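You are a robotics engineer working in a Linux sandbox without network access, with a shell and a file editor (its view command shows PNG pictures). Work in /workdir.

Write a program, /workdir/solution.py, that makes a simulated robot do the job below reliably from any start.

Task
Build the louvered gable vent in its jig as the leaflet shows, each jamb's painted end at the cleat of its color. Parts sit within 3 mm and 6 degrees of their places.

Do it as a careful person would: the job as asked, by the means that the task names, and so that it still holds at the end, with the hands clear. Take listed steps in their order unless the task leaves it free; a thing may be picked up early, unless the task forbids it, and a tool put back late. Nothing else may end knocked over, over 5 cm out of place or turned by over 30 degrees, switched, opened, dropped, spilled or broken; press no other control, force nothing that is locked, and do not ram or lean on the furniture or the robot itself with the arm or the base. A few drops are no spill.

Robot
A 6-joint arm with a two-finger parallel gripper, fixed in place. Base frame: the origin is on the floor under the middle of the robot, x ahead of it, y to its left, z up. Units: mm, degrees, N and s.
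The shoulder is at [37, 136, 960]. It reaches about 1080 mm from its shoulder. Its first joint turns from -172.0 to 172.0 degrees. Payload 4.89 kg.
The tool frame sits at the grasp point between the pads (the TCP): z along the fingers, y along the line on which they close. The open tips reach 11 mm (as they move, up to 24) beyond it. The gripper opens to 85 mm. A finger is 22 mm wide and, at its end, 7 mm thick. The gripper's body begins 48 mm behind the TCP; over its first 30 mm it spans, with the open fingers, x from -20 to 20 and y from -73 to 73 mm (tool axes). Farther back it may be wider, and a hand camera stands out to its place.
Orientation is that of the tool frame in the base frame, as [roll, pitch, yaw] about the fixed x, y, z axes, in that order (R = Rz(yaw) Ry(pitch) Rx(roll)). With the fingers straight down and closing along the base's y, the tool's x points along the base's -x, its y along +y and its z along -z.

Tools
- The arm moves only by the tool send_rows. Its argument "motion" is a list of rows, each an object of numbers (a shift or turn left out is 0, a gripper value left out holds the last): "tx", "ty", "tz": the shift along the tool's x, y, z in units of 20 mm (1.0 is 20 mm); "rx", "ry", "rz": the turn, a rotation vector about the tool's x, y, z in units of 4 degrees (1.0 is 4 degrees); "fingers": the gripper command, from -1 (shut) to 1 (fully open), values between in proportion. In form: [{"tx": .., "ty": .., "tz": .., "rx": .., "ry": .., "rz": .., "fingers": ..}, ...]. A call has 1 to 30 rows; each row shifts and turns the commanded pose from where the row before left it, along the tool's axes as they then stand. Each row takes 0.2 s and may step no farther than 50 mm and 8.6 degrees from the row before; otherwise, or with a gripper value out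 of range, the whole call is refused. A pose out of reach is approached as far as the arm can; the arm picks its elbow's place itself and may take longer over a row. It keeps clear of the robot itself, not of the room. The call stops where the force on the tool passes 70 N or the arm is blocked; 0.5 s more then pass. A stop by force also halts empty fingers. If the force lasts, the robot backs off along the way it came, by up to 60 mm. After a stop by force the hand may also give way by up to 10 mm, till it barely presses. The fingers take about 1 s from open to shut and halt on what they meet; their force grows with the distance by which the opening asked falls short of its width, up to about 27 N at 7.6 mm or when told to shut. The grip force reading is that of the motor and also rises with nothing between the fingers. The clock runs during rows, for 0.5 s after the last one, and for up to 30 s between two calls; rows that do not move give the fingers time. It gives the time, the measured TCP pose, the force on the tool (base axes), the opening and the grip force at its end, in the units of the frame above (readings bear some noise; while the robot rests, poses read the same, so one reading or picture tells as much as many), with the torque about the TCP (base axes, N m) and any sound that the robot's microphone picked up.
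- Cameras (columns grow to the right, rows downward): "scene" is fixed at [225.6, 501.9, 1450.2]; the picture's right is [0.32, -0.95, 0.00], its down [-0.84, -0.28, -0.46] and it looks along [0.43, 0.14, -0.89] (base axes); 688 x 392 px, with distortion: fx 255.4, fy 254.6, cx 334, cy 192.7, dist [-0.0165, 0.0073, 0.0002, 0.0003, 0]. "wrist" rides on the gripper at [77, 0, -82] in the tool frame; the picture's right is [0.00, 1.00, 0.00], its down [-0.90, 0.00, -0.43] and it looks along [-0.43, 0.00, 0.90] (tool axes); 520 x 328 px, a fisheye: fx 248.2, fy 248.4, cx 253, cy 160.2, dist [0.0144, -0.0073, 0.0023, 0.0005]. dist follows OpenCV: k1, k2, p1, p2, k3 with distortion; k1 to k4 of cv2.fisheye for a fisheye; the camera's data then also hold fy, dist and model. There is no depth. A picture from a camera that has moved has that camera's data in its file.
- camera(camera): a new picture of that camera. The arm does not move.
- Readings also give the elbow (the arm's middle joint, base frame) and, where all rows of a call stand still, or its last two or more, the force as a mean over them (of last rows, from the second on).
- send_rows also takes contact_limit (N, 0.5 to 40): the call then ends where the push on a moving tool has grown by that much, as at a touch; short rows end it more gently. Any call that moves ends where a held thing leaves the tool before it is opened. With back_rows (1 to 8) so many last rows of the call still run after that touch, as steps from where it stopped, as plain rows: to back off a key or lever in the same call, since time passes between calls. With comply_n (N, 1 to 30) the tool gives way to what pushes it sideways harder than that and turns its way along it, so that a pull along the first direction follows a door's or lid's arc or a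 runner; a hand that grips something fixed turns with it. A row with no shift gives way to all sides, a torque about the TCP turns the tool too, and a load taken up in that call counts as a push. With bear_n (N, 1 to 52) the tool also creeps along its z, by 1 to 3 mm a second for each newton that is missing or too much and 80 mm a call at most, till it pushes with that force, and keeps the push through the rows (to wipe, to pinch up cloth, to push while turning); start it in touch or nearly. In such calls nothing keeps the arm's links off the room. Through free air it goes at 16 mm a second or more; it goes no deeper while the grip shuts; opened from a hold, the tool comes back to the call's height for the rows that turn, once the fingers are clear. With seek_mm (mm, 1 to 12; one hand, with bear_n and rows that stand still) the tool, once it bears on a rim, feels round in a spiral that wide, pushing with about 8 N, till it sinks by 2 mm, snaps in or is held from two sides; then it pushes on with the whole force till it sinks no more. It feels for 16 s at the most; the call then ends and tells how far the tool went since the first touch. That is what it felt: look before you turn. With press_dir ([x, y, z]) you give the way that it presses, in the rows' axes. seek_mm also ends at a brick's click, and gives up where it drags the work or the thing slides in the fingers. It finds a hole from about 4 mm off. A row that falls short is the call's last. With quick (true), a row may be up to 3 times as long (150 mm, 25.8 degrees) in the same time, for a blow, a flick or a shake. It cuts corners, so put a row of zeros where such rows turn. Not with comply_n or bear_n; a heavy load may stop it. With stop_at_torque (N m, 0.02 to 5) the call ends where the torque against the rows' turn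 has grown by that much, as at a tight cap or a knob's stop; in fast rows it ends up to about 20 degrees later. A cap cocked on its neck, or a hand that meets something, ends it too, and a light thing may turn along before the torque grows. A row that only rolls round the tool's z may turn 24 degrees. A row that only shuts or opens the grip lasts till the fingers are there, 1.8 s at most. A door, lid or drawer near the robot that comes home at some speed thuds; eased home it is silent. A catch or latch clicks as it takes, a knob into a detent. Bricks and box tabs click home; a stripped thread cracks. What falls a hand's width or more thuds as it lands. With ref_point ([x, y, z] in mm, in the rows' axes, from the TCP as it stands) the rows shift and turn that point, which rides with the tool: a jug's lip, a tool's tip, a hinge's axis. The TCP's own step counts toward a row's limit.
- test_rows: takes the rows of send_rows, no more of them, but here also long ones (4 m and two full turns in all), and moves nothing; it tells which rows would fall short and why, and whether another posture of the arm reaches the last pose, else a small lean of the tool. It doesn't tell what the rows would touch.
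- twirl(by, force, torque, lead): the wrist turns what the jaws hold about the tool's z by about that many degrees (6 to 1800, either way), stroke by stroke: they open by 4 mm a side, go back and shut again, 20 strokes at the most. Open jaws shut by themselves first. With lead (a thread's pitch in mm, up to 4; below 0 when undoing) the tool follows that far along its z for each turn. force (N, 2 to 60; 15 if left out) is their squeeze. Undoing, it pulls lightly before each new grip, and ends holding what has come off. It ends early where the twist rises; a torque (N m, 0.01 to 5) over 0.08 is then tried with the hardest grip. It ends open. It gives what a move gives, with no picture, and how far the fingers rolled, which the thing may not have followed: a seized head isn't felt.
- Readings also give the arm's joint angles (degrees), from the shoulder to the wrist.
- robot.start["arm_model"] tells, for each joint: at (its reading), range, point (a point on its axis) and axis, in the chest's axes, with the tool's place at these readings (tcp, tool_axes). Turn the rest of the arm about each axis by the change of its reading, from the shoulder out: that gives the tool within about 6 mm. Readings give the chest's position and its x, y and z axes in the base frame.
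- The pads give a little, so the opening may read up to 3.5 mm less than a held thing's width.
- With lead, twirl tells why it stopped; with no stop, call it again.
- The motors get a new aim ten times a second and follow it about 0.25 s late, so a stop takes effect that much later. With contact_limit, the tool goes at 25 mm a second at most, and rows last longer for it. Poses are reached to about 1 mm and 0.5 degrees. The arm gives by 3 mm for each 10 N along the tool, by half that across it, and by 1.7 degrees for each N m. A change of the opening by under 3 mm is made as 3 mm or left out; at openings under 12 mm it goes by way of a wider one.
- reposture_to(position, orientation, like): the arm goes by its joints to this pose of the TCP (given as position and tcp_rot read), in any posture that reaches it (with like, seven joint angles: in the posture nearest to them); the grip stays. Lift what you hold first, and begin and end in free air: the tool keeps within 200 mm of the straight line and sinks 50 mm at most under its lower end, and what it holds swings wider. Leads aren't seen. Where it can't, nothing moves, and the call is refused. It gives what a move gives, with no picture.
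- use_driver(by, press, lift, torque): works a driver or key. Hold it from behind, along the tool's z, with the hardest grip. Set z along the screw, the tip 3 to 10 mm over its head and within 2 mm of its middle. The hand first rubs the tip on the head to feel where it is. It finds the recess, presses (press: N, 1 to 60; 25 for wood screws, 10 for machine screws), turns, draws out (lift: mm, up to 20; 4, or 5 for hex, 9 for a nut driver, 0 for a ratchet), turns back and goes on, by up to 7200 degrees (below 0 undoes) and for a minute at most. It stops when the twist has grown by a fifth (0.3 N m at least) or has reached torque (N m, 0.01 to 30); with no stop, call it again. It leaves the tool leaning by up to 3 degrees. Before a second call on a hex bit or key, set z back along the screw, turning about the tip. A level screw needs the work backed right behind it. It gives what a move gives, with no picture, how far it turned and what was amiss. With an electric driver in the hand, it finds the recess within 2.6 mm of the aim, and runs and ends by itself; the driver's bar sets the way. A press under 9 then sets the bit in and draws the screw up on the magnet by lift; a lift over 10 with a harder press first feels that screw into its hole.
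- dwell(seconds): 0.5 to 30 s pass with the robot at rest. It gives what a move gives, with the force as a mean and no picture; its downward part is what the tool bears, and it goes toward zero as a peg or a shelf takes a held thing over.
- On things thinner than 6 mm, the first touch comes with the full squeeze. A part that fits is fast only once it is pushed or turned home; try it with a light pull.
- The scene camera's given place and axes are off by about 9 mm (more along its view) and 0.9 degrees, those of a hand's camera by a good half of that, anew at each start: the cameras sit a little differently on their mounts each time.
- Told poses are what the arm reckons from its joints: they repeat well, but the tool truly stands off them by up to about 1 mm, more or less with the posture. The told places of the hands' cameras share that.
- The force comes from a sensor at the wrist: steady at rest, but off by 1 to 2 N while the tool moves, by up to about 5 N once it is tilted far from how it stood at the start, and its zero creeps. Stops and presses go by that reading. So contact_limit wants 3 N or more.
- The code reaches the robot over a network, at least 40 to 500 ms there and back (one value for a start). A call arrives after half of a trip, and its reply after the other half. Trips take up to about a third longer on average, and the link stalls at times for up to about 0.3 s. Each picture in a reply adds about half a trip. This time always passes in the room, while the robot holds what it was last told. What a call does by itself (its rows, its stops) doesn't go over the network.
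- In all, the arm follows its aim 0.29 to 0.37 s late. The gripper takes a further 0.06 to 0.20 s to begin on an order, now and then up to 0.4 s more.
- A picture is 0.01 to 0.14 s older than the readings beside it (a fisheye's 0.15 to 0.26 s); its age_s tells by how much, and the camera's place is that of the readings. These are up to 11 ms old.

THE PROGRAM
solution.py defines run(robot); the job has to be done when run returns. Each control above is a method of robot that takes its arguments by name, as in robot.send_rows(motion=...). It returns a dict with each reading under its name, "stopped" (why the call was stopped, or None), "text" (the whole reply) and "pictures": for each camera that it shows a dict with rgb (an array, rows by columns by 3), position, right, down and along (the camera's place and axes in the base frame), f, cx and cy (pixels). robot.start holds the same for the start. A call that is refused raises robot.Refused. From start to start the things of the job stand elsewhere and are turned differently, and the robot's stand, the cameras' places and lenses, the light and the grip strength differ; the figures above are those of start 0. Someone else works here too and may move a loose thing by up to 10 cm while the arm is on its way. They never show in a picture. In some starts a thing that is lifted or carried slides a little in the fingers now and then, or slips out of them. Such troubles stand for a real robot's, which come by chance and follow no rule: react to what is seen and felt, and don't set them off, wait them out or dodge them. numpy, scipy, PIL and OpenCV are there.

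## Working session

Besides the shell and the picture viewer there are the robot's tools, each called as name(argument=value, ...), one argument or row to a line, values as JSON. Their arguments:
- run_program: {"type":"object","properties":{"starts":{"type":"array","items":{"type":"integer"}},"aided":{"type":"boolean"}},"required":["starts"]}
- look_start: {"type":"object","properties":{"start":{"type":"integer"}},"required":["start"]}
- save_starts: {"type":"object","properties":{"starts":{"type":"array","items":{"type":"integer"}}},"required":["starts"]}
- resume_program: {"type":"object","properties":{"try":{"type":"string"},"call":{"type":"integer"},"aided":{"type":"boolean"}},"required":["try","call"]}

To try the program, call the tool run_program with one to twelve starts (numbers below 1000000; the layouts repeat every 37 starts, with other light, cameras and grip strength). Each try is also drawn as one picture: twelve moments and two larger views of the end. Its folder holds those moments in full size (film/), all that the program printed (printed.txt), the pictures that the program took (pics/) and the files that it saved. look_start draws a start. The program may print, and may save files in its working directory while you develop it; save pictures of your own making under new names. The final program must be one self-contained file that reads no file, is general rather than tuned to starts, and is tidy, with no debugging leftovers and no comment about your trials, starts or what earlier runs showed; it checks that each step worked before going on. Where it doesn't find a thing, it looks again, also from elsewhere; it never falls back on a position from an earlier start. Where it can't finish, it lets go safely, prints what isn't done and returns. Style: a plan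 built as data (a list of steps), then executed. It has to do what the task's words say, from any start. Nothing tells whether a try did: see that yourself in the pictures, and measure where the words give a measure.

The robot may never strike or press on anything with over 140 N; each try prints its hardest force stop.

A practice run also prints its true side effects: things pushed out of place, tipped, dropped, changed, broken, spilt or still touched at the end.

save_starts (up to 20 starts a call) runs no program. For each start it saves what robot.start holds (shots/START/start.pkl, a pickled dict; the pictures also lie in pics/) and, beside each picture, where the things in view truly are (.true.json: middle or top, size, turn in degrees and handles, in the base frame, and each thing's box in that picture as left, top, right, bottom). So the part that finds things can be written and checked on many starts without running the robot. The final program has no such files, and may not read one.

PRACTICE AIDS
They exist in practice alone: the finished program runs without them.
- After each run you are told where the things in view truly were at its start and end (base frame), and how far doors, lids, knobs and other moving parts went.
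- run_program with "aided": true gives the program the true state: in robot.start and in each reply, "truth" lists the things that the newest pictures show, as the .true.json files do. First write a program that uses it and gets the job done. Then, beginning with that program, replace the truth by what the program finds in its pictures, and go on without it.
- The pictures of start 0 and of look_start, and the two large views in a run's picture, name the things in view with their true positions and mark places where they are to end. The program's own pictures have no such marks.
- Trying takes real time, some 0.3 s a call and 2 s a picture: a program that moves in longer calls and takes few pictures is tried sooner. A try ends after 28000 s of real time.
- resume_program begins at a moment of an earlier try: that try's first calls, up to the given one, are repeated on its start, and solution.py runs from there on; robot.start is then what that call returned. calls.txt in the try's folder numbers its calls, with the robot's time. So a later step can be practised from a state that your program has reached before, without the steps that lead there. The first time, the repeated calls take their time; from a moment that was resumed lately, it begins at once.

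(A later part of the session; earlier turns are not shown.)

```bash
cd /workdir && cat src/a_base.py src/c_arm.py
```

```text
"""Builds the louvered gable vent in its jig.

Every part has an edge model that is fitted to pictures of the wrist camera, on the bench, in the
hand and in the jig. Lengths are in mm, angles in degrees, poses are 4 x 4 matrices.
"""
import collections
import itertools

import cv2
import numpy as np
from scipy.spatial import ConvexHull
from scipy.spatial.transform import Rotation

X, Y, Z = np.eye(3)


class Trouble(Exception):
    """A step did not go as planned."""


class Doubt(Trouble):
    """A picture suggests that a part is not where it was last seen."""


# ---------------------------------------------------------------- poses

def pose(shift=(0, 0, 0), turn=(0, 0, 0)):
    """The pose with this origin and this rotation vector."""
    t = np.eye(4)
    t[:3, :3] = Rotation.from_rotvec(np.radians(np.asarray(turn, float))).as_matrix()
    t[:3, 3] = shift
    return t


def turned(axis, angle):
    return pose(turn=axis * angle)


def inverse(t):
    return np.linalg.inv(t)


def carry(t, points):
    return np.asarray(points, float) @ t[:3, :3].T + t[:3, 3]


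def raised(t, height):
    return pose(Z * height) @ t


def gap_between(a, b):
    """Shift and rotation vector from pose a to pose b, in a's axes."""
    d = inverse(a) @ b
    return d[:3, 3], np.degrees(Rotation.from_matrix(d[:3, :3]).as_rotvec())


def blend(a, b, share):
    shift, turn = gap_between(a, b)
    return a @ pose(shift * share, turn * share)


def heading(t):
    return np.degrees(np.arctan2(t[1, 0], t[0, 0]))


def norm(v):
    return np.linalg.norm(v, axis=-1)


def unit(v):
    return v / np.maximum(norm(v), 1e-9)[..., None]


def wrapped(angle, period=360.0):
    return (angle + period / 2) % period - period / 2


def sin(angle):
    return np.sin(np.radians(angle))


def cos(angle):
    return np.cos(np.radians(angle))


def tan(angle):
    return np.tan(np.radians(angle))


# ---------------------------------------------------------------- shapes

def block(xs, ys, zs):
    return np.array(list(itertools.product(xs, ys, zs)), float)


def chamfered(xs, ys, zs, chamfer):
    inset = np.array([chamfer, -chamfer])
    return np.vstack([block(xs, ys, (zs[0], zs[1] - chamfer)),
                      block(np.sort(xs) + inset, np.sort(ys) + inset, zs[1:])])


def ring(centre, radius, sides=8):
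    angles = np.arange(sides + 1) * 360 / sides
    points = np.asarray(centre) + radius * np.stack([cos(angles), sin(angles), 0 * angles], 1)
    return list(zip(points[:-1], points[1:]))


def faces_of(solid):
    """The planes (outward normal, offset) that bound a convex solid."""
    planes = ConvexHull(solid).equations
    return planes[np.unique(planes.round(3) + 0.0, axis=0, return_index=True)[1]]


class Shape:
    """Convex solids and the short pieces of line that show on them: creases and marks."""

    PIECE = 12.0

    def __init__(self, solids, marks=(), plain=()):
        self.corners = np.vstack(list(solids) + list(plain))
        self.radius = norm(self.corners).max()
        hulls = [faces_of(s) for s in list(solids) + list(plain)]
        most = max(len(h) for h in hulls)
        self.planes = np.array([h[np.arange(most) % len(h)] for h in hulls])
        pieces = [p for mark in marks for p in self.split(*mark)]
        for solid, hull in zip(solids, hulls):
            on = np.abs(solid @ hull[:, :3].T + hull[:, 3]) < 1e-4
            for i, j in itertools.combinations(range(len(hull)), 2):
                ends = solid[on[:, i] & on[:, j]]
                if len(ends) >= 2:
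                    pieces += [p for p in self.split(ends[0], ends[-1]) if self.is_crease(*p)]
        self.pieces = np.array(pieces).reshape(-1, 2, 3)

    def split(self, a, b):
        points = np.linspace(a, b, int(np.ceil(norm(np.subtract(b, a)) / self.PIECE)) + 1)
        return list(zip(points[:-1], points[1:]))

    def holds(self, points, margin=0.0):
        depth = np.einsum('nk,spk->nsp', points, self.planes[..., :3]) + self.planes[..., 3]
        return (depth < margin).all(2).any(1)

    def is_crease(self, a, b):
        u, v = np.linalg.svd((b - a)[None])[2][1:]
        angles = np.arange(24)[:, None] * 15 + 7
        inside = self.holds((a + b) / 2 + 0.2 * (cos(angles) * u + sin(angles) * v))
        return 0 < inside.sum() < 24 and (inside == np.roll(inside, 12)).any()

    def hides(self, eye, points):
        """Which points (in the shape's axes) it hides from the eye."""
        rays = points - eye
        height = self.planes[..., :3] @ eye + self.planes[..., 3] + 0.02
        rate = np.einsum('nk,spk->nsp', rays, self.planes[..., :3])
        rate[np.abs(rate) < 1e-9] = 1e-9
        cut = -height / rate
        enter = np.where(rate < 0, cut, 0).max(2)
        leave = np.where(rate > 0, cut, 1).min(2)
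        return ((leave - enter) * norm(rays)[:, None] > 0.3).any(1)


# Parts: x along the length, y across, z up, the origin in the middle.
JAMB_SIZE = np.array([220.0, 18.0, 56.0])
RAIL_SIZE = np.array([201.0, 14.7, 50.0])
SLAT_SIZE = np.array([201.0, 8.0, 52.0])
FRAME_SIZE = np.array([248.0, 234.0, 15.0])
SIZES = {'red jamb': JAMB_SIZE, 'blue jamb': JAMB_SIZE, 'rail': RAIL_SIZE, 'slat': SLAT_SIZE, 'frame': FRAME_SIZE}
FRAME_BAR = 32.2
JAMB_X = 101.0                 # a jamb's middle from the jig's
RAIL_Y, RAIL_GROOVE = 92.0, (15.2, 17.6)       # the groove's width at its floor and at its top
MOUTHS_Y, MOUTH = (-36.4, -0.4, 35.6, 71.6), 11.0
LOUVER = 35.0                  # the slats' lean from upright, away from the painted ends
GROOVE_FLOOR = 6.0
DOWEL_Y, DOWEL_OUT, DOWEL_HEIGHT = 60.0, 4.5, 10.0
JIG_BOARD, JIG_PANEL, STAND_BOARD = 12.0, 6.0, 6.0
LEAFLET = (420.0, 152.0, 264.0)    # width, and how far back and how high its top edge lies


def bar_shape(size):
    return Shape([block(*[(-s / 2, s / 2) for s in size])])


def jamb_shape(side):
    """A jamb with its painted end at -x and its grooves towards side * y."""
    end, half, top = JAMB_SIZE / 2
    floor = GROOVE_FLOOR - top
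    run = (top - floor) * tan(LOUVER)
    walls = [(y + s * MOUTH / 2 - run, y + s * MOUTH / 2) for y in MOUTHS_Y for s in (-1, 1)]
    walls += [tuple(y + s * width / 2 for width in RAIL_GROOVE) for y in (-RAIL_Y, RAIL_Y) for s in (-1, 1)]
    walls = sorted(walls + [(-end, -end), (end, end)])
    front = (0, side * half)
    teeth = [np.vstack([block((a[0], b[0]), front, [floor]), block((a[1], b[1]), front, [top])])
             for a, b in zip(walls[::2], walls[1::2])]
    body = [block((-end, end), (0, -side * half), (-top, top)), block((-end, end), front, (-top, floor))]
    paint, back = walls[1][1], -side * half
    marks = [((paint, 0, top), (paint, back, top)), ((paint, back, top), (paint, back, -top))]
    dowel = block((-2.6, 2.6), (-2.6, 2.6), (0, DOWEL_HEIGHT))
    dowels = [dowel + (s * DOWEL_Y, -side * DOWEL_OUT, top) for s in (-1, 1)]
    return Shape(body + teeth, marks, dowels)


def frame_shape():
    x, y, z = FRAME_SIZE / 2
    inner_x, inner_y = x - FRAME_BAR, y - FRAME_BAR
    bars = [block((s * inner_x, s * x), (-y, y), (-z, z)) for s in (-1, 1)]
    bars += [block((-inner_x, inner_x), (s * inner_y, s * y), (-z, z)) for s in (-1, 1)]
    holes = block((-1, 1), (-1, 1), [1]) * (JAMB_X + DOWEL_OUT, DOWEL_Y, z)
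    return Shape(bars, [piece for hole in holes for piece in ring(hole, 3.6)])


def jig_shape():
    """The jig: x from the red cleat to the blue one, y away from them, the origin on its board."""
    solids = [block((-129, 129), (-129, 129), (-JIG_BOARD, 0)),
              chamfered((-91.5, 91.5), (-110.5, 110.5), (0, JIG_PANEL), 1.8)]
    marks = []
    for sx, sy in itertools.product((-1, 1), repeat=2):
        solids += [chamfered((sx * 110.5, sx * 128.5), (sy * 70, sy * 128.5), (0, 16), 3),
                   chamfered((sx * 70, sx * 114), (sy * 110.5, sy * 128.5), (0, 16), 3)]
        marks += ring((sx * 119, sy * 95.6, 17), 3.2)
    return Shape(solids, marks)


def leaflet_shape():
    width, back, height = LEAFLET
    sides = (-width / 2, width / 2)
    return Shape([np.vstack([block(sides, (0, back + 20), [0]), block(sides, (back, back + 20), [height])])])


def finger_reach(opening):
    """How far the finger tips stand out beyond the TCP."""
    return 24 - 57 * (1 - np.sqrt(1 - ((opening / 2 - 5) / 59) ** 2))


def hand_shape(opening):
    """The fingers and their links, somewhat larger than life, in the tool's axes."""
    half, tip = opening / 2, finger_reach(opening)
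    solids = []
    for s in (-1, 1):
        solids += [np.vstack([block((-12, 12), (s * (half - 1), s * (half + 9)), [tip + 1.5]),
                              block((-12, 12), (s * (half - 1), s * (half + 16)), [tip - 14, tip - 45])]),
                   np.vstack([block((-21, 21), (s * (half - 1), s * (half + 28)), [tip - 39]),
                              block((-21, 21), (0, s * 78), [-85])])]
    return Shape([], plain=solids)


def hand_points(opening):
    """Points on the outside of the fingers, and on the gripper's body, the camera and the wrist."""
    half, tip, across = opening / 2, finger_reach(opening), np.linspace(-1, 1, 7)
    finger = np.vstack([block(11 * across, (half, half + 7), [tip]),
                        block(11 * across, [half + 13], (tip - 12, tip - 24, tip - 36)),
                        block(20 * across, (half + 5, half + 16, half + 27), [tip - 48]),
                        block(20 * across, (25, half + 30), (-50, -75))])
    body = [block(20 * across, 18 * across, [-48]), block(38 * across, 36 * across, [-78]),
            block(78 + 23 * across, 24 * across, (-72, -105))]
    body += [np.array(ring(-Z * back, radius))[:, 0] for back, radius in ((130, 45), (180, 45), (230, 60), (290, 65))]
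    return np.vstack([finger, finger * (1, -1, 1)]), np.vstack(body)


SHAPES = {'red jamb': jamb_shape(-1), 'blue jamb': jamb_shape(1), 'rail': bar_shape(RAIL_SIZE),
          'slat': bar_shape(SLAT_SIZE), 'frame': frame_shape(), 'jig': jig_shape(), 'leaflet': leaflet_shape()}


class Thing:
    """A thing of some kind at a pose."""

    def __init__(self, kind, at):
        self.kind, self.at, self.shape = kind, at, SHAPES[kind]


def is_clear(points, things, margin):
    for thing in things:
        near = carry(inverse(thing.at), points)
        near = near[norm(near) < thing.shape.radius + 2 * margin]
        if len(near) and thing.shape.holds(near, margin).any():
            return False
    return True


# ---------------------------------------------------------------- the arm

DOWN = turned(X, 180)          # fingers down, the camera on the +x side
FULL_OPENING = 85.0
ROLL_LIMIT, PITCH_LIMIT = 172.0, 269.0        # of the last joint and of the wrist's first one
CAMERA_IN_TOOL = np.array([78.0, 0.0, -82.0])


def tool_pose(reading):
    t = pose(reading['position'])
    t[:3, :3] = Rotation.from_euler('xyz', reading['tcp_rot'], degrees=True).as_matrix()
    return t


class Arm:
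    """Moves the tool along straight ways and knows how far it reaches."""

    def __init__(self, robot):
        self.robot, self.reading = robot, robot.start
        self.command = self.at
        self.sag = np.zeros(3)     # by how much the tool falls short of its command hereabouts
        self.mount = np.eye(4)
        model = robot.start['arm_model']
        point, axis = np.array(model['point']) + robot.start['chest position'], np.array(model['axis'])
        tcp = np.add(model['tcp'], robot.start['chest position'])
        flat = point - np.outer(point @ axis[1], axis[1])
        self.hub = np.array([*point[0, :2], point[1, 2]])
        self.upper_arm, self.forearm = norm(flat[3] - flat[1]), norm(flat[4] - flat[3])
        self.aside = (point[5] - point[0]) @ axis[1]
        self.crank = abs((point[6] - point[5]) @ axis[5])
        self.hand_length = (tcp - point[5]) @ axis[6]

    @property
    def at(self):
        return tool_pose(self.reading)

    @property
    def aim(self):
        return pose(-self.sag) @ self.command

    @property
    def opening(self):
        return self.reading['finger_gap']

    @property
    def force(self):
        return np.array(self.reading['force'])

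    def posture(self, tool):
        """Reach to spare (mm) and the angles of the wrist's last and first joint at this pose of the tool."""
        x, z = tool[:3, 0], tool[:3, 2]
        wrist = tool[:3, 3] - self.hand_length * z - self.hub
        swing = np.arctan2(wrist[1], wrist[0]) - np.arcsin(min(1, self.aside / norm(wrist[:2])))
        across = np.array([-np.sin(swing), np.cos(swing), 0])
        crank = unit(np.cross(z, across))
        end, outward = wrist - self.aside * across - self.crank * crank, np.cross(across, Z)
        bend = (end @ end + self.forearm ** 2 - self.upper_arm ** 2) / (2 * norm(end) * self.forearm)
        pitch = np.arctan2(end @ outward, end[2]) + np.arccos(np.clip(bend, -1, 1)) + np.arctan2(crank[2], crank @ outward)
        roll = np.arctan2(np.cross(x, crank) @ z, -x @ crank)
        return self.upper_arm + self.forearm - norm(end), np.degrees(roll), np.degrees(pitch)

    def reaches(self, tool, spare=6.0):
        left, roll, pitch = self.posture(tool)
        return left >= spare and abs(roll) <= ROLL_LIMIT and pitch <= PITCH_LIMIT

    def inward(self, tool, distance):
        return pose(distance * unit((self.hub - tool[:3, 3]) * (1, 1, 0))) @ tool

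    def drawn_in(self, tool, spare=10.0):
        """The pose, shifted towards the robot till it is within reach."""
        while self.posture(tool)[0] < spare:
            tool = self.inward(tool, 4)
        return tool

    def way(self, start, end, step):
        """Poses from start to end. The tool swings about the upright, the way that its last joint allows."""
        swing = 2 * np.degrees(np.arctan2(*Rotation.from_matrix(end[:3, :3] @ start[:3, :3].T).as_quat()[2:]))
        swing = swing + 360 * np.round((self.posture(start)[1] - self.posture(end)[1] - swing) / 360)
        shift = end[:3, 3] - start[:3, 3]
        tilt = gap_between(start, turned(Z, -swing) @ end)[1]
        count = int(max(np.ceil(norm(shift) / step), np.ceil(np.hypot(swing, norm(tilt)) / min(7.0, step / 2)), 1))
        poses = []
        for share in np.arange(1, count + 1) / count:
            t = turned(Z, swing * share) @ start @ pose(turn=tilt * share)
            t[:3, 3] = start[:3, 3] + shift * share
            poses.append(t)
        return poses

    def send(self, poses, openings=None, rest=0, **limits):
        """Runs through the poses, a row each. With a contact_limit it returns whether it touched something."""
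        commands = [pose(self.sag) @ p for p in list(poses) + [poses[-1]] * rest]
        for first in range(0, len(commands), 30):
            line = [self.command] + commands[first:first + 30]
            rows = []
            for i, (before, after) in enumerate(zip(line, line[1:]), first):
                shift, turn = gap_between(before, after)
                rows.append(dict(zip(('tx', 'ty', 'tz', 'rx', 'ry', 'rz'), map(float, [*shift / 20, *turn / 4]))))
                if openings is not None:
                    opening = openings[min(i, len(openings) - 1)]
                    rows[-1]['fingers'] = float(np.clip(2 * opening / FULL_OPENING - 1, -1, 1))
            try:
                self.reading = self.robot.send_rows(motion=rows, **limits)
            except self.robot.Refused as refusal:
                raise Trouble(f'a move was refused ({refusal})') from refusal
            self.command, why = line[-1], self.reading['stopped']
            astray = not limits and (norm(np.array(gap_between(self.command, self.at))) > (15, 5)).any()
            if not why and (astray or 'out of reach' in self.reading['text']):
                why = 'fell short of its aim'
                note(self.reading['text'].split('elbow')[1][:200])  # DEV
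            if why and "on the row's line" in why:
                passed = [blend(a, b, share) for a, b in zip(line, line[1:]) for share in np.linspace(0, 1, 21)]
                tcp = self.at[:3, 3]
                self.command = min(passed, key=lambda t: norm(t[:3, 3] - tcp))
            elif why:
                self.command = self.at
            if why:
                if 'contact_limit' not in limits or 'as much as was asked' not in why:
                    raise Trouble(f'the arm {why}')
                return True
        return False

    def move(self, *targets, step=35.0, opening=None, rest=1, **limits):
        poses, start = [], self.aim
        for target in targets:
            poses += self.way(start, target, step)
            start = target
        return self.send(poses, None if opening is None else [opening], rest, **limits)

    def press(self, target, force, step=2.5):
        """Goes for the target till something firm stops the tool. Returns how far short of it the tool stays."""
        way = unit((target - self.aim)[:3, 3])
        for _ in range(15):
            before = self.at
            if not self.move(target, step=step, contact_limit=force) or (self.at - before)[:3, 3] @ way < 0.7:
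                break
            note('    touch', (target - self.at)[:3, 3] @ way, self.reading['force'])  # DEV
        return (target - self.at)[:3, 3] @ way

    def learn_sag(self, share=0.8):
        """Call it at rest in free air: later moves make up for what the tool misses its aim by."""
        self.sag = self.sag + share * (self.aim - self.at)[:3, 3]
        self.command = self.command @ pose(turn=0.5 * share * gap_between(self.aim, self.at)[1])

    def grip(self, opening):
        self.send([self.aim], [opening], rest=1)

    def look(self, camera='wrist'):
        data = self.robot.camera(camera=camera)['pictures'][camera]
        if camera == 'wrist':
            return Picture(data, self.mount, self.at, self.opening)
        return Picture(data, np.eye(4))
```

```bash
cd /workdir && sed -n 1,330p src/e_job.py
```

```text
# ---------------------------------------------------------------- grasps

GRIP_DEPTH, SIDE_GRIP_DEPTH = 24.0, 17.0


class Grasp:
    """A way to take a part. `tool` is the tool's pose in the part once it is held.

    A part at the edge of the arm's reach is met `askew` (a rotation vector in its own axes, about
    the line between the pads); the closing pads then turn it straight.
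    """

    def __init__(self, tool, width, askew=(0, 0, 0), cost=0.0, play=14.0, up=Z):
        self.tool, self.width, self.askew, self.cost, self.up = tool, width, np.asarray(askew, float), cost, up
        self.opening = width + play + 0.5 * norm(self.askew)

    def meeting(self, part, back=0.0):
        """The tool's pose for taking the part, or so far short of it."""
        pivot = pose(carry(self.tool, Z * 12))
        return part @ pivot @ pose(turn=self.askew) @ pose(self.up * back) @ inverse(pivot) @ self.tool

    def is_from_above(self, part):
        return part[2, :3] @ self.up > 0.5

    def lifting(self, part, height):
        """The tool's pose with the part lifted by that much."""
        return self.meeting(part, height) if self.is_from_above(part) else raised(self.meeting(part), height)


def bar_grasps(size, depth):
    """Grasps from above, the best first: upright, near the middle and with the bar's end in the camera's view."""
    grasps = []
    for tilt, in_view in ((0, 77), (10, 77), (20, 79), (30, 85), (40, 97), (45, 107), (-15, 55)):
        for overhang, side in itertools.product(in_view + np.arange(-45, 31, 15), (0, 180)):
            along = size[0] / 2 - overhang
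            tips = turned(Z, side) @ pose((along, 0, size[2] / 2 - depth)) @ DOWN @ turned(Y, tilt)
            tool = tips @ pose(-Z * finger_reach(size[1]))
            for lean, twist in itertools.product(np.arange(-32, 33, 4), (-9, -5, 0, 5, 9)):
                cost = 0.5 * abs(tilt) + 0.4 * abs(along) + 3 * (abs(lean) + abs(twist)) + 30 * (overhang > in_view)
                if along < 76:
                    grasps.append(Grasp(tool, size[1], (lean, 0, twist), cost))
    return sorted(grasps, key=lambda g: g.cost)


def flat_grasps(size):
    """Grasps across the breadth of a bar that lies on its side."""
    grasps = []
    for face, side, along, depth, play, lean in itertools.product(
            (1, -1), (0, 180), (0, 20, -20, 40, -40, 78, -78), {size[1] - 1.5, 6.5, 4}, (12, 5), range(-24, 25, 8)):
        tips = turned(X, -90 * face) @ pose((along, 0, size[1] / 2 - depth), Z * side) @ DOWN
        cost = 0.3 * abs(along) + 100 / depth + 100 / play + 2 * abs(lean)
        grasps.append(Grasp(tips @ pose(-Z * finger_reach(size[2])), size[2], (lean, 0, 0), cost, play, face * Y))
    return sorted(grasps, key=lambda g: g.cost)


def frame_grasps():
    """Grasps across one of the frame's bars, the tips just clear of the bench."""
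    grasps = []
    for bar, side, along in itertools.product(range(4), (90, -90), (0, 25, -25)):
        middle = (FRAME_SIZE[bar % 2] - FRAME_BAR) / 2
        height = finger_reach(FRAME_BAR) + 1.5 - FRAME_SIZE[2] / 2
        tool = turned(Z, 90 * bar) @ pose((middle, along, height), Z * side) @ DOWN
        grasps.append(Grasp(tool, FRAME_BAR, cost=5 * (bar % 2) + abs(along)))
    return sorted(grasps, key=lambda g: g.cost)


# ---------------------------------------------------------------- the job

# How far off a known pose may be, along and about the thing's own axes.
AT_PICK, LYING = [5, 5, 0.1, 0.3, 0.05, 3], [5, 0.3, 5, 0.3, 3, 0.1]
IN_HAND = [5, 0.3, 0.1, 0.1, 0.05, 0.15]
FRAME_IN_HAND = [4, 4, 0.2, 0.1, 0.1, 0.5]
SLIDING = [5, 0.5, 6, 0.1, 4, 0.3]
IN_JIG = [0.8, 0.8, 0.05, 0.05, 0.02, 0.2]
DRIFT = [1, 1, 0.6, 0.08, 0.08, 0.15]

# Where the wrist camera looks from, in the jig's axes: x, y, the way it faces and the tool's tilt.
NEAR_VIEWS = [(420, -40, 180, 10), (320, -170, 90, 0), (250, -120, 0, 10), (0, -140, 90, 0), (130, -60, 180, 10),
              (-230, 0, 180, 10), (-330, -110, 90, 0), (-130, -80, 0, 10), (-420, 0, 0, 10)]
FAR_VIEWS = [(-110, 110, 0, 10), (130, 130, 0, 10), (370, 150, 180, 10)]
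VIEW_SHIFTS = [(0, 0, 290), (50, -50, 330), (-50, 30, 260), (0, -90, 370)]

TEETH_Y = (-18.4, 17.6)        # where a bar can rest across the jambs, clear of mouths and dowels
ATTEMPTS = 9

# Where a fallen bar is laid so that it juts out over the jig's near side: on the cleats or on the jambs.
LEDGES = {'red jamb': (20, -122, 16), 'blue jamb': (20, -122, 16), 'rail': (0, -103, 56), 'slat': (0, -103, 56)}

# A slat slides on from where the hand sets it. Pats on these spots tell that a part is home.
SLIDE = pose(-Z * SLAT_SIZE / 2) @ turned(X, -LOUVER) @ pose(-Z * 33)
PATS = {'red jamb': [Z * JAMB_SIZE / 2], 'blue jamb': [Z * JAMB_SIZE / 2], 'rail': [Z * RAIL_SIZE / 2],
        'slat': [(0, -3, SLAT_SIZE[2] / 2 - 1)],
        'frame': [(side * (FRAME_SIZE[0] - FRAME_BAR) / 2, 0, FRAME_SIZE[2] / 2) for side in (-1, 1)]}


class Job:
    def __init__(self, robot, kinds):
        self.arm = Arm(robot)
        self.kinds = kinds
        self.jig, self.leaflet, self.loose, self.placed = None, None, [], []
        self.held = None
        self.hold = None           # the held part's pose in the tool
        self.source = None         # where it was taken from, and the grasp
        self.lost = []             # bars as they were last seen
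        self.blocked = []          # where the fingers met something that the pictures did not tell of
        self.first_pictures, self.surveys = [], 0

    @property
    def known(self):
        return [self.jig] + self.placed + self.loose

    @property
    def things(self):
        return self.known + [t for t in (self.leaflet, self.held) if t]

    @property
    def bench(self):
        return self.jig.at[2, 3] - JIG_BOARD

    # ------------------------------------------------------------ getting about

    def travel(self, target, opening=None):
        """Goes up, across and down to the target, bending the way towards the robot where it has to."""
        arm = self.arm
        outline = np.vstack(hand_points(FULL_OPENING))
        if self.held:
            outline = np.vstack([outline, carry(self.hold, self.held.shape.pieces[:, 0])])
        level = self.jig.at[2, 3] + 115
        ends = [raised(t, max(0, level - carry(t, outline)[:, 2].min())) for t in (arm.aim, target)]
        poses = [ends[0]] + arm.way(*ends, 30)
        bends = np.array([norm((self.backed_off(t, outline, 4) - t)[:3, 3]) for t in poses])
        steps = np.arange(len(poses))
        bends = (bends - 12 * np.abs(steps - steps[:, None])).max(1)
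        poses = [arm.inward(t, bend) for t, bend in zip(poses, bends)]
        poses = arm.way(arm.aim, poses[0], 30) + poses[1:] + arm.way(poses[-1], target, 20)
        arm.send(poses, None if opening is None else [opening], rest=2)

    def backed_off(self, tool, outline, spare):
        """The pose, shifted towards the robot till it is within reach and clear of the leaflet."""
        leaflets = [self.leaflet] if self.leaflet else []
        for _ in range(100):
            if self.arm.posture(tool)[0] > spare and is_clear(carry(tool, outline), leaflets, 12):
                break
            tool = self.arm.inward(tool, 4)
        return tool

    def look_from(self, views, shift):
        pictures = []
        for x, y, facing, tilt in views:
            camera = self.jig.at @ pose(np.add((x, y, 0), shift), Z * (facing + 180)) @ DOWN @ turned(Y, tilt)
            tool = self.backed_off(camera @ pose(-CAMERA_IN_TOOL), np.vstack(hand_points(FULL_OPENING)), 20)
            self.travel(tool, FULL_OPENING)
            pictures.append(self.arm.look())
        return pictures

    # ------------------------------------------------------------ finding

    def jig_sightings(self):
        """Rough poses of the jig: from the scene camera, then from a sweep of the wrist camera."""
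        arm = self.arm
        bearing = np.degrees(np.arctan2(*(arm.at[:3, 3] - arm.hub)[1::-1]))
        yield find_jig(arm.look('scene'))
        for swing in (0, 25, 50, 75, -25, -50):
            arm.move(arm.drawn_in(raised(arm.aim, max(0, BENCH + 330 - arm.aim[2, 3]))),
                     pose((*arm.hub[:2], BENCH + 330), Z * (bearing + swing)) @ pose(X * 560, Z * 180) @ DOWN, rest=2)
            yield find_jig(arm.look())
            yield find_jig(arm.look('scene'))

    def get_bearings(self):
        """Finds the jig, the leaflet behind it and the parts, and learns how the wrist camera sits."""
        sightings = (at for at in self.jig_sightings() if at is not None)
        for rough, shift in zip(sightings, VIEW_SHIFTS):
            self.jig = Thing('jig', rough)
            pictures = self.look_from(NEAR_VIEWS, shift)
            frame = find_frame(pictures, BENCH, mount_slack=MOUNT_SLACK)
            score, self.jig.at = Chart(pictures, rough, (190, 190)).search(
                self.jig.shape, pose(Z * (BENCH + JIG_BOARD)), range(-8, 9), count=1, levels=4)[0]
            if frame and score > 0.8:
                break
        else:
            raise Trouble('the jig or the face frame was not found')
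        self.leaflet = Thing('leaflet', find_leaflet(pictures, self.jig.at)[1])
        pictures += self.look_from(FAR_VIEWS, shift)
        self.first_pictures = pictures
        bars = [kind for kind in self.kinds if kind != 'frame']
        self.loose = [frame] + find_bars(pictures, self.jig.at, bars, [self.jig, frame])
        groups = [([t], [2, 2, 0.05, 0.05, 0.02, 1]) for t in self.loose]
        fit(pictures, [([self.jig] + self.loose, [2, 2, 1, 0.05, 0.05, 0.5])] + groups, (), 4, MOUNT_SLACK, JITTER)
        note('bearings', score, len(self.loose), gap_between(np.eye(4), self.arm.mount), self.jig.at[:3, 3])  # DEV
        if len(self.loose) < len(self.kinds):
            self.survey()

    def survey(self):
        """Finds the loose parts anew, each time from other places."""
        self.surveys += 1
        pictures = self.look_from(NEAR_VIEWS + FAR_VIEWS, VIEW_SHIFTS[self.surveys % len(VIEW_SHIFTS)])
        before = [t for t in self.lost + self.loose if t.kind != 'frame']
        frames = (find_frame(pictures, self.bench + height, [8, 8, 12, 6, 6, 3]) for height in (70, 10, 30, 50))
        frame = find_frame(pictures, self.bench) or next(filter(None, frames), None)
        self.loose = [frame] if frame else []
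        self.loose += find_bars(pictures, self.jig.at, self.missing(), self.known, before, SURE)
        self.lost = [t for t in before if t.kind in self.missing() and not any(lies_at(bar, t.at) for bar in self.loose)]
        if self.missing():
            fallen = [find_fallen(pictures, self.first_pictures, self.bench, t, self.known) for t in self.lost[-3:]]
            self.loose += find_bars(pictures, self.jig.at, self.missing(), self.known, before + [t for t in fallen if t])
        self.lost = [t for t in self.lost if t.kind in self.missing()]
        note('survey', self.missing(), [(t.kind, attitude(t), true_gap(t)) for t in self.loose if t.at[2, 2] < 0.9999 or t.at[2, 3] > 778], call())  # DEV

    def missing(self):
        """The kinds of the bars whose places are not known."""
        left = collections.Counter(self.kinds) - collections.Counter(t.kind for t in self.placed + self.loose)
        return [kind for kind in left.elements() if kind != 'frame']

    # ------------------------------------------------------------ taking

    def has_room(self, tool, opening, taken):
        """Whether the hand touches nothing at this pose; the fingers may be round the thing taken."""
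        fingers, body = (carry(tool, points) for points in hand_points(opening))
        hand = np.vstack([fingers, body])
        return (hand[:, 2].min() > self.bench + 1 and is_clear(hand, [self.leaflet], 8)
                and is_clear(body, [taken], 4) and is_clear(hand, [t for t in self.things if t is not taken], 1.2))

    def can_take(self, thing, grasp):
        tool = grasp.meeting(thing.at)
        return (all(self.arm.reaches(grasp.meeting(thing.at, back), spare) for back, spare in ((0, 6), (35, 3), (60, -50)))
                and all(norm(tool[:3, 3] - spot) > 12 for spot in self.blocked) and self.has_room(tool, grasp.opening, thing))

    def can_set(self, thing, grasp, seat):
        return self.arm.reaches(seat @ grasp.tool) and self.has_room(seat @ grasp.tool, grasp.width + 12, thing)

    def choose(self, thing, seat):
        """The best grasp that serves both where the part is and at its seat, and the way round that it goes in."""
        flips = [np.eye(4)] if 'jamb' in thing.kind else [np.eye(4), turned(Z, 180)]
        depth = GRIP_DEPTH if thing.at[2, 2] > 0.5 else SIDE_GRIP_DEPTH
        for grasp in frame_grasps() if thing.kind == 'frame' else bar_grasps(SIZES[thing.kind], depth):
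            serving = [f for f in flips if self.can_set(thing, grasp, seat @ f)] if self.can_take(thing, grasp) else []
            if serving:
                roll = self.arm.posture(grasp.meeting(thing.at))[1]
                return grasp, min(serving, key=lambda f: abs(self.arm.posture(seat @ f @ grasp.tool)[1] - roll))
        return None

    def next_part(self, kind):
        """The nearest loose part of a kind; one that has fallen comes first."""
        parts = [t for t in self.loose if t.kind == kind]
        if not parts:
            raise Trouble(f'no {kind} was found')
        return min(parts, key=lambda t: (kind in FEET and stands(t, self.bench), norm(t.at[:3, 3] - self.arm.hub)))

    def close_on(self, thing, grasp, wary):
        """Looks at a part from close by and grips it. If wary, it gives up on the word of a picture alone."""
        arm, kind = self.arm, thing.kind
        self.travel(arm.drawn_in(grasp.meeting(thing.at, 110 if kind == 'frame' else 60), 4),
                    FULL_OPENING if grasp.is_from_above(thing.at) else grasp.opening)
        share = fit([arm.look()], [([thing], AT_PICK if thing.at[2, 2] > 0.7 else LYING)], self.things)[thing][0]
        note('pick', kind, grasp.cost, grasp.askew, share, call())  # DEV
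        if share < (FRAME_SEEN if kind == 'frame' else SEEN) * (1 if wary else 0.7):
            raise Doubt(f'the {kind} is no longer where it was')
        arm.learn_sag()
        arm.move(grasp.meeting(thing.at, 35), opening=grasp.opening, rest=3)
        arm.learn_sag()
        if arm.move(grasp.meeting(thing.at), step=5, contact_limit=6):
            note('   met', gap_between(grasp.meeting(thing.at), arm.at), arm.force, arm.reading['ft_torque'])  # DEV
            self.blocked.append(grasp.meeting(thing.at)[:3, 3])
            raise Trouble(f'the fingers met something on their way to the {kind}')
        arm.grip(0)
        if not -2 < arm.opening - grasp.width < 4:
            raise Trouble(f'the fingers did not close on the {kind}')

    def lift(self, thing, grasp, hold):
        self.loose.remove(thing)
        self.held, self.hold, self.source = thing, hold, (thing.at, grasp)
        self.arm.move(grasp.lifting(thing.at, 60 if 0.5 < thing.at[2, 2] < 0.95 else 30), step=6)
        self.mind_grip()

    def pick(self, thing, seat, wary):
        """Takes a loose part so that it can be set in its seat."""
        arm, kind = self.arm, thing.kind
        choice = self.choose(thing, seat) if thing.at[2, 2] > 0.5 else None
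        if not choice and kind in LEDGES:
            self.lay_out(thing, wary)
            choice = self.choose(thing, seat)
        if not choice:
            raise Trouble(f'the {kind} cannot be reached')
        grasp, flip = choice
        self.close_on(thing, grasp, wary)
        hold = self.hold_after(grasp.meeting(thing.at), inverse(flip @ grasp.tool))
        picture = arm.look()
        share, height = self.in_hand(picture, kind, hold)
        sits_right = cross_bars_show if kind == 'frame' else end_shows
        if wary and not (share > SEEN and sits_right(picture, Thing(kind, arm.at @ hold))):
            raise Doubt(f'the {kind} was not gripped at the right place')
        self.lift(thing, grasp, hold)
        sunk = height - self.in_hand(arm.look(), kind, hold)[1]
        note('   lifted', share, sunk, arm.opening)  # DEV
        if wary and sunk > 14:
            self.set_back()
            raise Doubt(f'the {kind} slid too far in the fingers')

    def lay_out(self, bar, wary):
        """Lays a fallen bar on its ledge, the top towards the robot, so that its faces can be gripped from the side."""
        arm = self.arm
        ledge = self.jig.at @ pose(LEDGES[bar.kind] + Z * SIZES[bar.kind][1] / 2)
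        for grasp, swing in itertools.product(flat_grasps(SIZES[bar.kind]), (0, 180)):
            laid = ledge @ turned(Z, swing) @ turned(X, 90 * grasp.up[1])
            top_in_front = laid[:3, 2] @ ledge[:3, 1] < 0
            if (grasp.is_from_above(bar.at) and (top_in_front or 'jamb' not in bar.kind)
                    and self.can_take(bar, grasp) and self.can_set(bar, grasp, laid)):
                break
        else:
            raise Trouble(f'the {bar.kind} cannot be reached')
        self.close_on(bar, grasp, wary)
        self.lift(bar, grasp, self.hold_after(grasp.meeting(bar.at), inverse(grasp.tool)))
        self.travel(self.tool_for(raised(laid, 30)))
        arm.learn_sag()
        early = (  # DEV
        arm.press(self.tool_for(raised(laid, -1)), 4)
        )  # DEV
        self.mind_grip()
        arm.grip(grasp.width + 12)
        self.give_up(laid if top_in_front else laid @ turned(X, 180))
        arm.move(raised(arm.aim, 70), step=12, opening=grasp.width + 12)
        f = (  # DEV
        fit([arm.look()], [([bar], LYING)], self.things)
        )  # DEV
        note('   laid', early, f[bar], gap_between(laid, bar.at)[0], true_gap(bar), call())  # DEV

    def hold_after(self, tool, hold):
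        """A part's hold, given that the tool stands where it does and not quite at the pose meant."""
```

```bash
cd /workdir && sed -n 330,640p src/e_job.py
```

```text
        """A part's hold, given that the tool stands where it does and not quite at the pose meant."""
        shift, turn = gap_between(tool, self.arm.at)
        return inverse(pose(shift * (1, 0, 1), turn * Y)) @ hold

    def in_hand(self, picture, kind, hold):
        """How well a gripped part shows, and how much higher than its hold says."""
        part = Thing(kind, picture.tool @ hold)
        for reach in (8, 4):
            share = fit([picture], [([part], [2, 2, 6, 2, 2, 0.3] if kind == 'frame' else SLIDING)], (), reach)[part][0]
        between_pads = carry(inverse(hold), Z * 15)
        return share, (carry(part.at, between_pads) - carry(picture.tool, Z * 15))[2]

    def is_holding(self):
        return self.held is not None and abs(self.arm.opening - self.source[1].width) < 2

    def mind_grip(self):
        if not self.is_holding():
            raise Trouble(f'the {self.held.kind} has left the fingers')

    def tool_for(self, part):
        return part @ inverse(self.hold)

    def set_back(self):
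        """Returns the held part to where it was taken from."""
        arm = self.arm
        place, grasp = self.source
        if norm((grasp.lifting(place, 30) - arm.aim)[:3, 3]) > 5:
            self.travel(grasp.lifting(place, 60))
        arm.press(grasp.lifting(place, -1), 6)
        arm.grip(grasp.opening)
        self.give_up(place)

    def give_up(self, place):
        """Counts the held part as loose again, to be looked for at this place."""
        self.held.at = place
        self.loose.append(self.held)
        self.held = None

    # ------------------------------------------------------------ placing

    def settle(self, rest):
        """Rests the held part on a level support, grips it anew if it has slid, and looks how it sits."""
        arm, part = self.arm, self.held
        self.travel(self.tool_for(raised(rest, 40)))
        self.mind_grip()
        arm.learn_sag()
        early = arm.press(self.tool_for(raised(rest, -10)), 4) - 10
        note(' settle', early, arm.force)  # DEV
        if early < -7:
            raise Trouble(f'the {part.kind} found nothing to rest on')
        if abs(early) > 1.5:
            arm.grip(self.source[1].width + 6)
            arm.move(self.tool_for(rest), step=4)
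            arm.grip(0)
        self.mind_grip()
        part.at = arm.at @ self.hold_after(self.tool_for(rest), self.hold)
        was, jig = part.at, self.jig.at  # DEV
        if part.kind == 'frame':
            f = (  # DEV
            fit([arm.look()], [([part], FRAME_IN_HAND)], self.things, reach=8)
            )  # DEV
        else:
            f = (  # DEV
            self.look_at_jig(([part], IN_HAND))
            )  # DEV
        self.hold = inverse(arm.at) @ part.at
        note(' check', f[part], gap_between(was, part.at), 'jig', gap_between(jig, self.jig.at)[0], true_gap(part), call())  # DEV

    def look_at_jig(self, *groups):
        """Fits the jig, the parts in it and these groups to a new picture."""
        groups = [*groups, ([self.jig] + self.placed, DRIFT), *(([t], IN_JIG) for t in self.placed)]
        return fit([self.arm.look()], groups, self.things, reach=8)

    def bring(self, part):
        """Lifts the held part off its support and brings it to a pose in free air, as exactly as the arm can."""
        arm, tool = self.arm, self.tool_for(part)
        ends = np.outer([-0.5, 0.5], X * SIZES[self.held.kind])
        arm.move(raised(arm.aim, 18), step=6)
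        if arm.move(raised(tool, 10), step=5, contact_limit=6):
            raise Trouble(f'the {self.held.kind} met something on its way')
        for attempt in range(6):
            arm.learn_sag(0.7)
            if attempt:
                arm.move(raised(tool, 5) @ turned(Z, (-1) ** attempt), rest=0)
            arm.move(tool, step=3)
            miss = carry(inverse(part) @ arm.at @ self.hold, ends) - ends
            if np.abs(miss * (0.7, 1, 0.7)).max() < 0.6:
                break
        note('   bring', attempt, np.abs(miss).max())  # DEV
        self.mind_grip()

    def feel(self, tag, part):  # DEV
        ends = np.outer([-0.5, 0.5], X * SIZES[self.held.kind])  # DEV
        R = self.jig.at[:3, :3].T  # DEV
        miss, force = carry(inverse(part) @ self.arm.at @ self.hold, ends) - ends, R @ self.arm.reading['force']  # DEV
        if np.abs(miss).max() > 1.3 or norm(force) > 2.5: note(' ', tag, miss, force, R @ self.arm.reading['ft_torque'])  # DEV

    def lower(self, seat, enough):
        """Pushes the held part down to its seat, or so near to it that a pat does the rest."""
        for force in (8, 16):
            high = self.arm.press(self.tool_for(raised(seat, -force / 3)), force, step=3.5) - force / 3
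            note('   lower', high, self.arm.force)  # DEV
            if high < 2:
                break
        if high > enough:
            raise Trouble(f'the {self.held.kind} does not go down')

    def press_home(self, spot, way):
        """Presses on a spot with the shut fingers, against the given way. Returns how far it stands out."""
        arm = self.arm
        tool = pose(spot + Z * finger_reach(0), Z * (heading(arm.aim @ turned(Z, 90)) + 90)) @ DOWN
        roll = arm.posture(tool)[1]
        tool = tool @ turned(Z, np.clip(roll, 8 - ROLL_LIMIT, ROLL_LIMIT - 8) - roll)
        start = arm.drawn_in(pose(way * (25 if way[2] > 0.95 else 60)) @ tool, 4)
        arm.move(raised(start, max(0, (arm.aim - start)[2, 3])), start, opening=0, step=20, rest=5)
        arm.learn_sag()
        for force in (5, 15):
            proud = arm.press(pose(way * -8) @ tool, force, step=3.5) - 8
            note('   pat', proud, arm.force)  # DEV
            if proud < 1.5:
                break
        arm.move(raised(arm.aim, 30), step=15, rest=0)
        return proud

    def confirm(self, part, home):
        """Pats a part to feel that it is home, and counts it as placed."""
        arm, way = self.arm, home[:3, 2]
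        proud = [self.press_home(spot, way) for spot in carry(home, PATS[part.kind])]
        if min(proud) < -6 or max(proud) > 3.5:
            raise Trouble(f'the {part.kind} is not home')
        part.at = home
        self.loose.remove(part)
        self.placed.append(part)
        arm.move(arm.drawn_in(raised(arm.aim, 30)), opening=FULL_OPENING, rest=5)
        f = (  # DEV
        self.look_at_jig()
        )  # DEV
        note(' placed', f[part], gap_between(self.jig.at, part.at)[0], true_gap(part), call())  # DEV

    def slot(self, y):
        """The pose midway between the jambs' tops, this far along them."""
        red, blue = (carry(t.at, (y, 0, JAMB_SIZE[2] / 2)) for t in self.placed[:2])
        return pose((red + blue) / 2, Z * np.degrees(np.arctan2(*(blue - red)[1::-1])))

    def enter(self, y, depth, roll):
        """Sets the held bar upright into both grooves, one end after the other."""
        arm = self.arm
        upright = pose(Z * SIZES[self.held.kind][2] / 2)
        self.settle(self.slot(TEETH_Y[int(y > 0)]) @ upright)
        side = np.sign(arm.at[:3, 0] @ self.jig.at[:3, 0])

        def bar(x, z, roll):
            return self.slot(y) @ pose((side * x, 0, z), Y * side * roll) @ upright

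        self.bring(bar(-2.5, 4 + 100 * sin(roll), roll))
        free = arm.force
        for part in (bar(-2.5, 0, roll), bar(2, 0, roll), bar(2, -depth, 0), bar(0, -depth, 0)):
            arm.move(self.tool_for(part), step=2)
            self.feel('enter', part)  # DEV
        if (arm.force - free)[2] > 5:
            raise Trouble(f'the {self.held.kind} missed a groove')

    # ------------------------------------------------------------ the steps

    def jamb_seat(self, x):
        return self.jig.at @ pose((x, 0, JAMB_SIZE[2] / 2), Z * 90)

    def put_jamb(self, x):
        self.settle(raised(self.jamb_seat(x / 2), JIG_PANEL))
        seat = self.jamb_seat(x)
        self.bring(raised(seat, 20))
        self.lower(seat, 6)
        self.arm.grip(JAMB_SIZE[1] + 16)

    def rail_seat(self, y):
        return self.slot(y) @ pose(-Z * RAIL_SIZE / 2)

    def put_rail(self, y):
        self.enter(y, 4, 2.0)
        self.lower(self.rail_seat(y), 4)
        self.arm.grip(RAIL_SIZE[1] + 12)

    def slat_mouth(self, y):
        return self.slot(y) @ pose(Z * SLAT_SIZE / 2)

    def put_slat(self, y):
        """Leans the slat over the mouth's edge and lets it slide down its grooves."""
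        arm = self.arm
        self.enter(y - 0.1, 2.5, 1.6)
        edge = self.slot(y) @ pose(-Y * MOUTH / 2)

        def tool(lean):
            return self.tool_for(edge @ turned(X, -lean) @ pose((0, 4.4, SLAT_SIZE[2] / 2 - 4.3)))

        lean = max([0] + [a for a in range(2, 23, 2)
                          if arm.reaches(tool(a + 4)) and self.has_room(tool(a + 4), 30, self.held)])
        free = arm.force
        arm.send([tool(a) for a in np.linspace(0, lean, 2 + lean // 3)], rest=1)
        self.feel('lean %d' % lean, tool(lean) @ self.hold)  # DEV
        if norm(arm.force - free) > 8:
            raise Trouble('the slat does not lean into its grooves')
        arm.grip(13)
        away = edge[:3, :3] @ (0, cos(lean), -sin(lean)) * (11 + 24 * tan(22 - lean))
        arm.send([pose(away * share) @ arm.aim for share in np.linspace(0, 1, 5)], np.linspace(13, 30, 5), rest=3)

    def frame_seat(self, y):
        return self.slot(y) @ pose(Z * FRAME_SIZE / 2)

    def put_frame(self, y):
        arm = self.arm
        self.settle(raised(self.frame_seat(y - 14), DOWEL_HEIGHT))
        seat = self.frame_seat(y)
        self.bring(raised(seat, DOWEL_HEIGHT + 6))
        high = (  # DEV
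        arm.press(self.tool_for(seat), 6, step=2)
        )  # DEV
        note('   lower', high, arm.force)  # DEV
        arm.grip(FRAME_BAR + 14)

    # ------------------------------------------------------------ carrying on

    def home(self, step):
        return step.seat(self, step.at) @ (SLIDE if step.kind == 'slat' else np.eye(4))

    def attempt(self, step, wary):
        part = self.held or self.next_part(step.kind)
        if not self.held and lies_at(part, self.home(step)):
            self.travel(self.arm.drawn_in(raised(pose(part.at[:3, 3], Z * heading(self.jig.at)) @ DOWN, 100)))
        else:
            if not self.held:
                self.pick(part, step.seat(self, step.at), wary)
            step.put(self, step.at)
            self.give_up(self.home(step))
            self.arm.move(raised(self.arm.aim, 45), step=10, rest=0)
        self.confirm(part, self.home(step))

    def carry_out(self, step):
        """Tries a step till it has worked. After every third failure it begins afresh."""
        doubts, self.blocked = 0, []
        for attempt in range(1, ATTEMPTS + 1):
            try:
                snap(self, call()[1:])  # DEV
                return self.attempt(step, wary=doubts < 2)
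            except Trouble as trouble:
                print(f'{step.name}: {trouble}')
                note('TROUBLE', str(trouble), call(), self.arm.opening); self.arm.look(); self.arm.look('scene')  # DEV
                doubts = doubts + 1 if isinstance(trouble, Doubt) else 0
                self.get_clear(keep=attempt % 3 > 0)
                if not self.held:
                    self.survey()
        raise Trouble(f'given up after {ATTEMPTS} attempts')

    def get_clear(self, keep):
        """Takes the hand away from the work. A part that it still holds is kept or else put back."""
        arm = self.arm
        if self.is_holding():
            arm.move(arm.drawn_in(raised(arm.aim, 60)), step=8)
            if keep and self.source[1].up[2]:
                return
            self.set_back()
        elif self.held:
            self.give_up(arm.at @ self.hold)
        arm.grip(arm.opening + 8)
        arm.move(arm.drawn_in(arm.aim @ pose(-Z * 45)), step=10)

    def retire(self):
        """Leaves the empty hand well above the bench, on the robot's side of the jig."""
        self.get_clear(keep=False)
        if self.jig:
            self.travel(self.arm.inward(raised(self.arm.aim, 60), 150), FULL_OPENING)


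# ---------------------------------------------------------------- the plan

Step = collections.namedtuple('Step', 'name kind seat put at')

PLAN = [
    Step('red tipped jamb', 'red jamb', Job.jamb_seat, Job.put_jamb, -JAMB_X),
    Step('blue tipped jamb', 'blue jamb', Job.jamb_seat, Job.put_jamb, JAMB_X),
    Step('rail at the painted ends', 'rail', Job.rail_seat, Job.put_rail, -RAIL_Y),
    Step('rail at the bare ends', 'rail', Job.rail_seat, Job.put_rail, RAIL_Y),
    Step('first slat', 'slat', Job.slat_mouth, Job.put_slat, MOUTHS_Y[0]),
    Step('second slat', 'slat', Job.slat_mouth, Job.put_slat, MOUTHS_Y[1]),
    Step('third slat', 'slat', Job.slat_mouth, Job.put_slat, MOUTHS_Y[2]),
    Step('fourth slat', 'slat', Job.slat_mouth, Job.put_slat, MOUTHS_Y[3]),
    Step('face frame', 'frame', Job.frame_seat, Job.put_frame, 0.0),
]


def run(robot):
    job = Job(robot, [step.kind for step in PLAN])
    try:
        job.get_bearings()
        for step in PLAN:
            job.carry_out(step)
    except Trouble as trouble:
        print(f'Stopped: {trouble}.')
    try:
        job.retire()
    except Trouble as trouble:
        print(f'The hand could not be taken clear: {trouble}.')
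    left = [step.name for step in PLAN[len(job.placed):]]
    print('Not done: ' + ', '.join(left) + '.' if left else 'The vent is built.')
```

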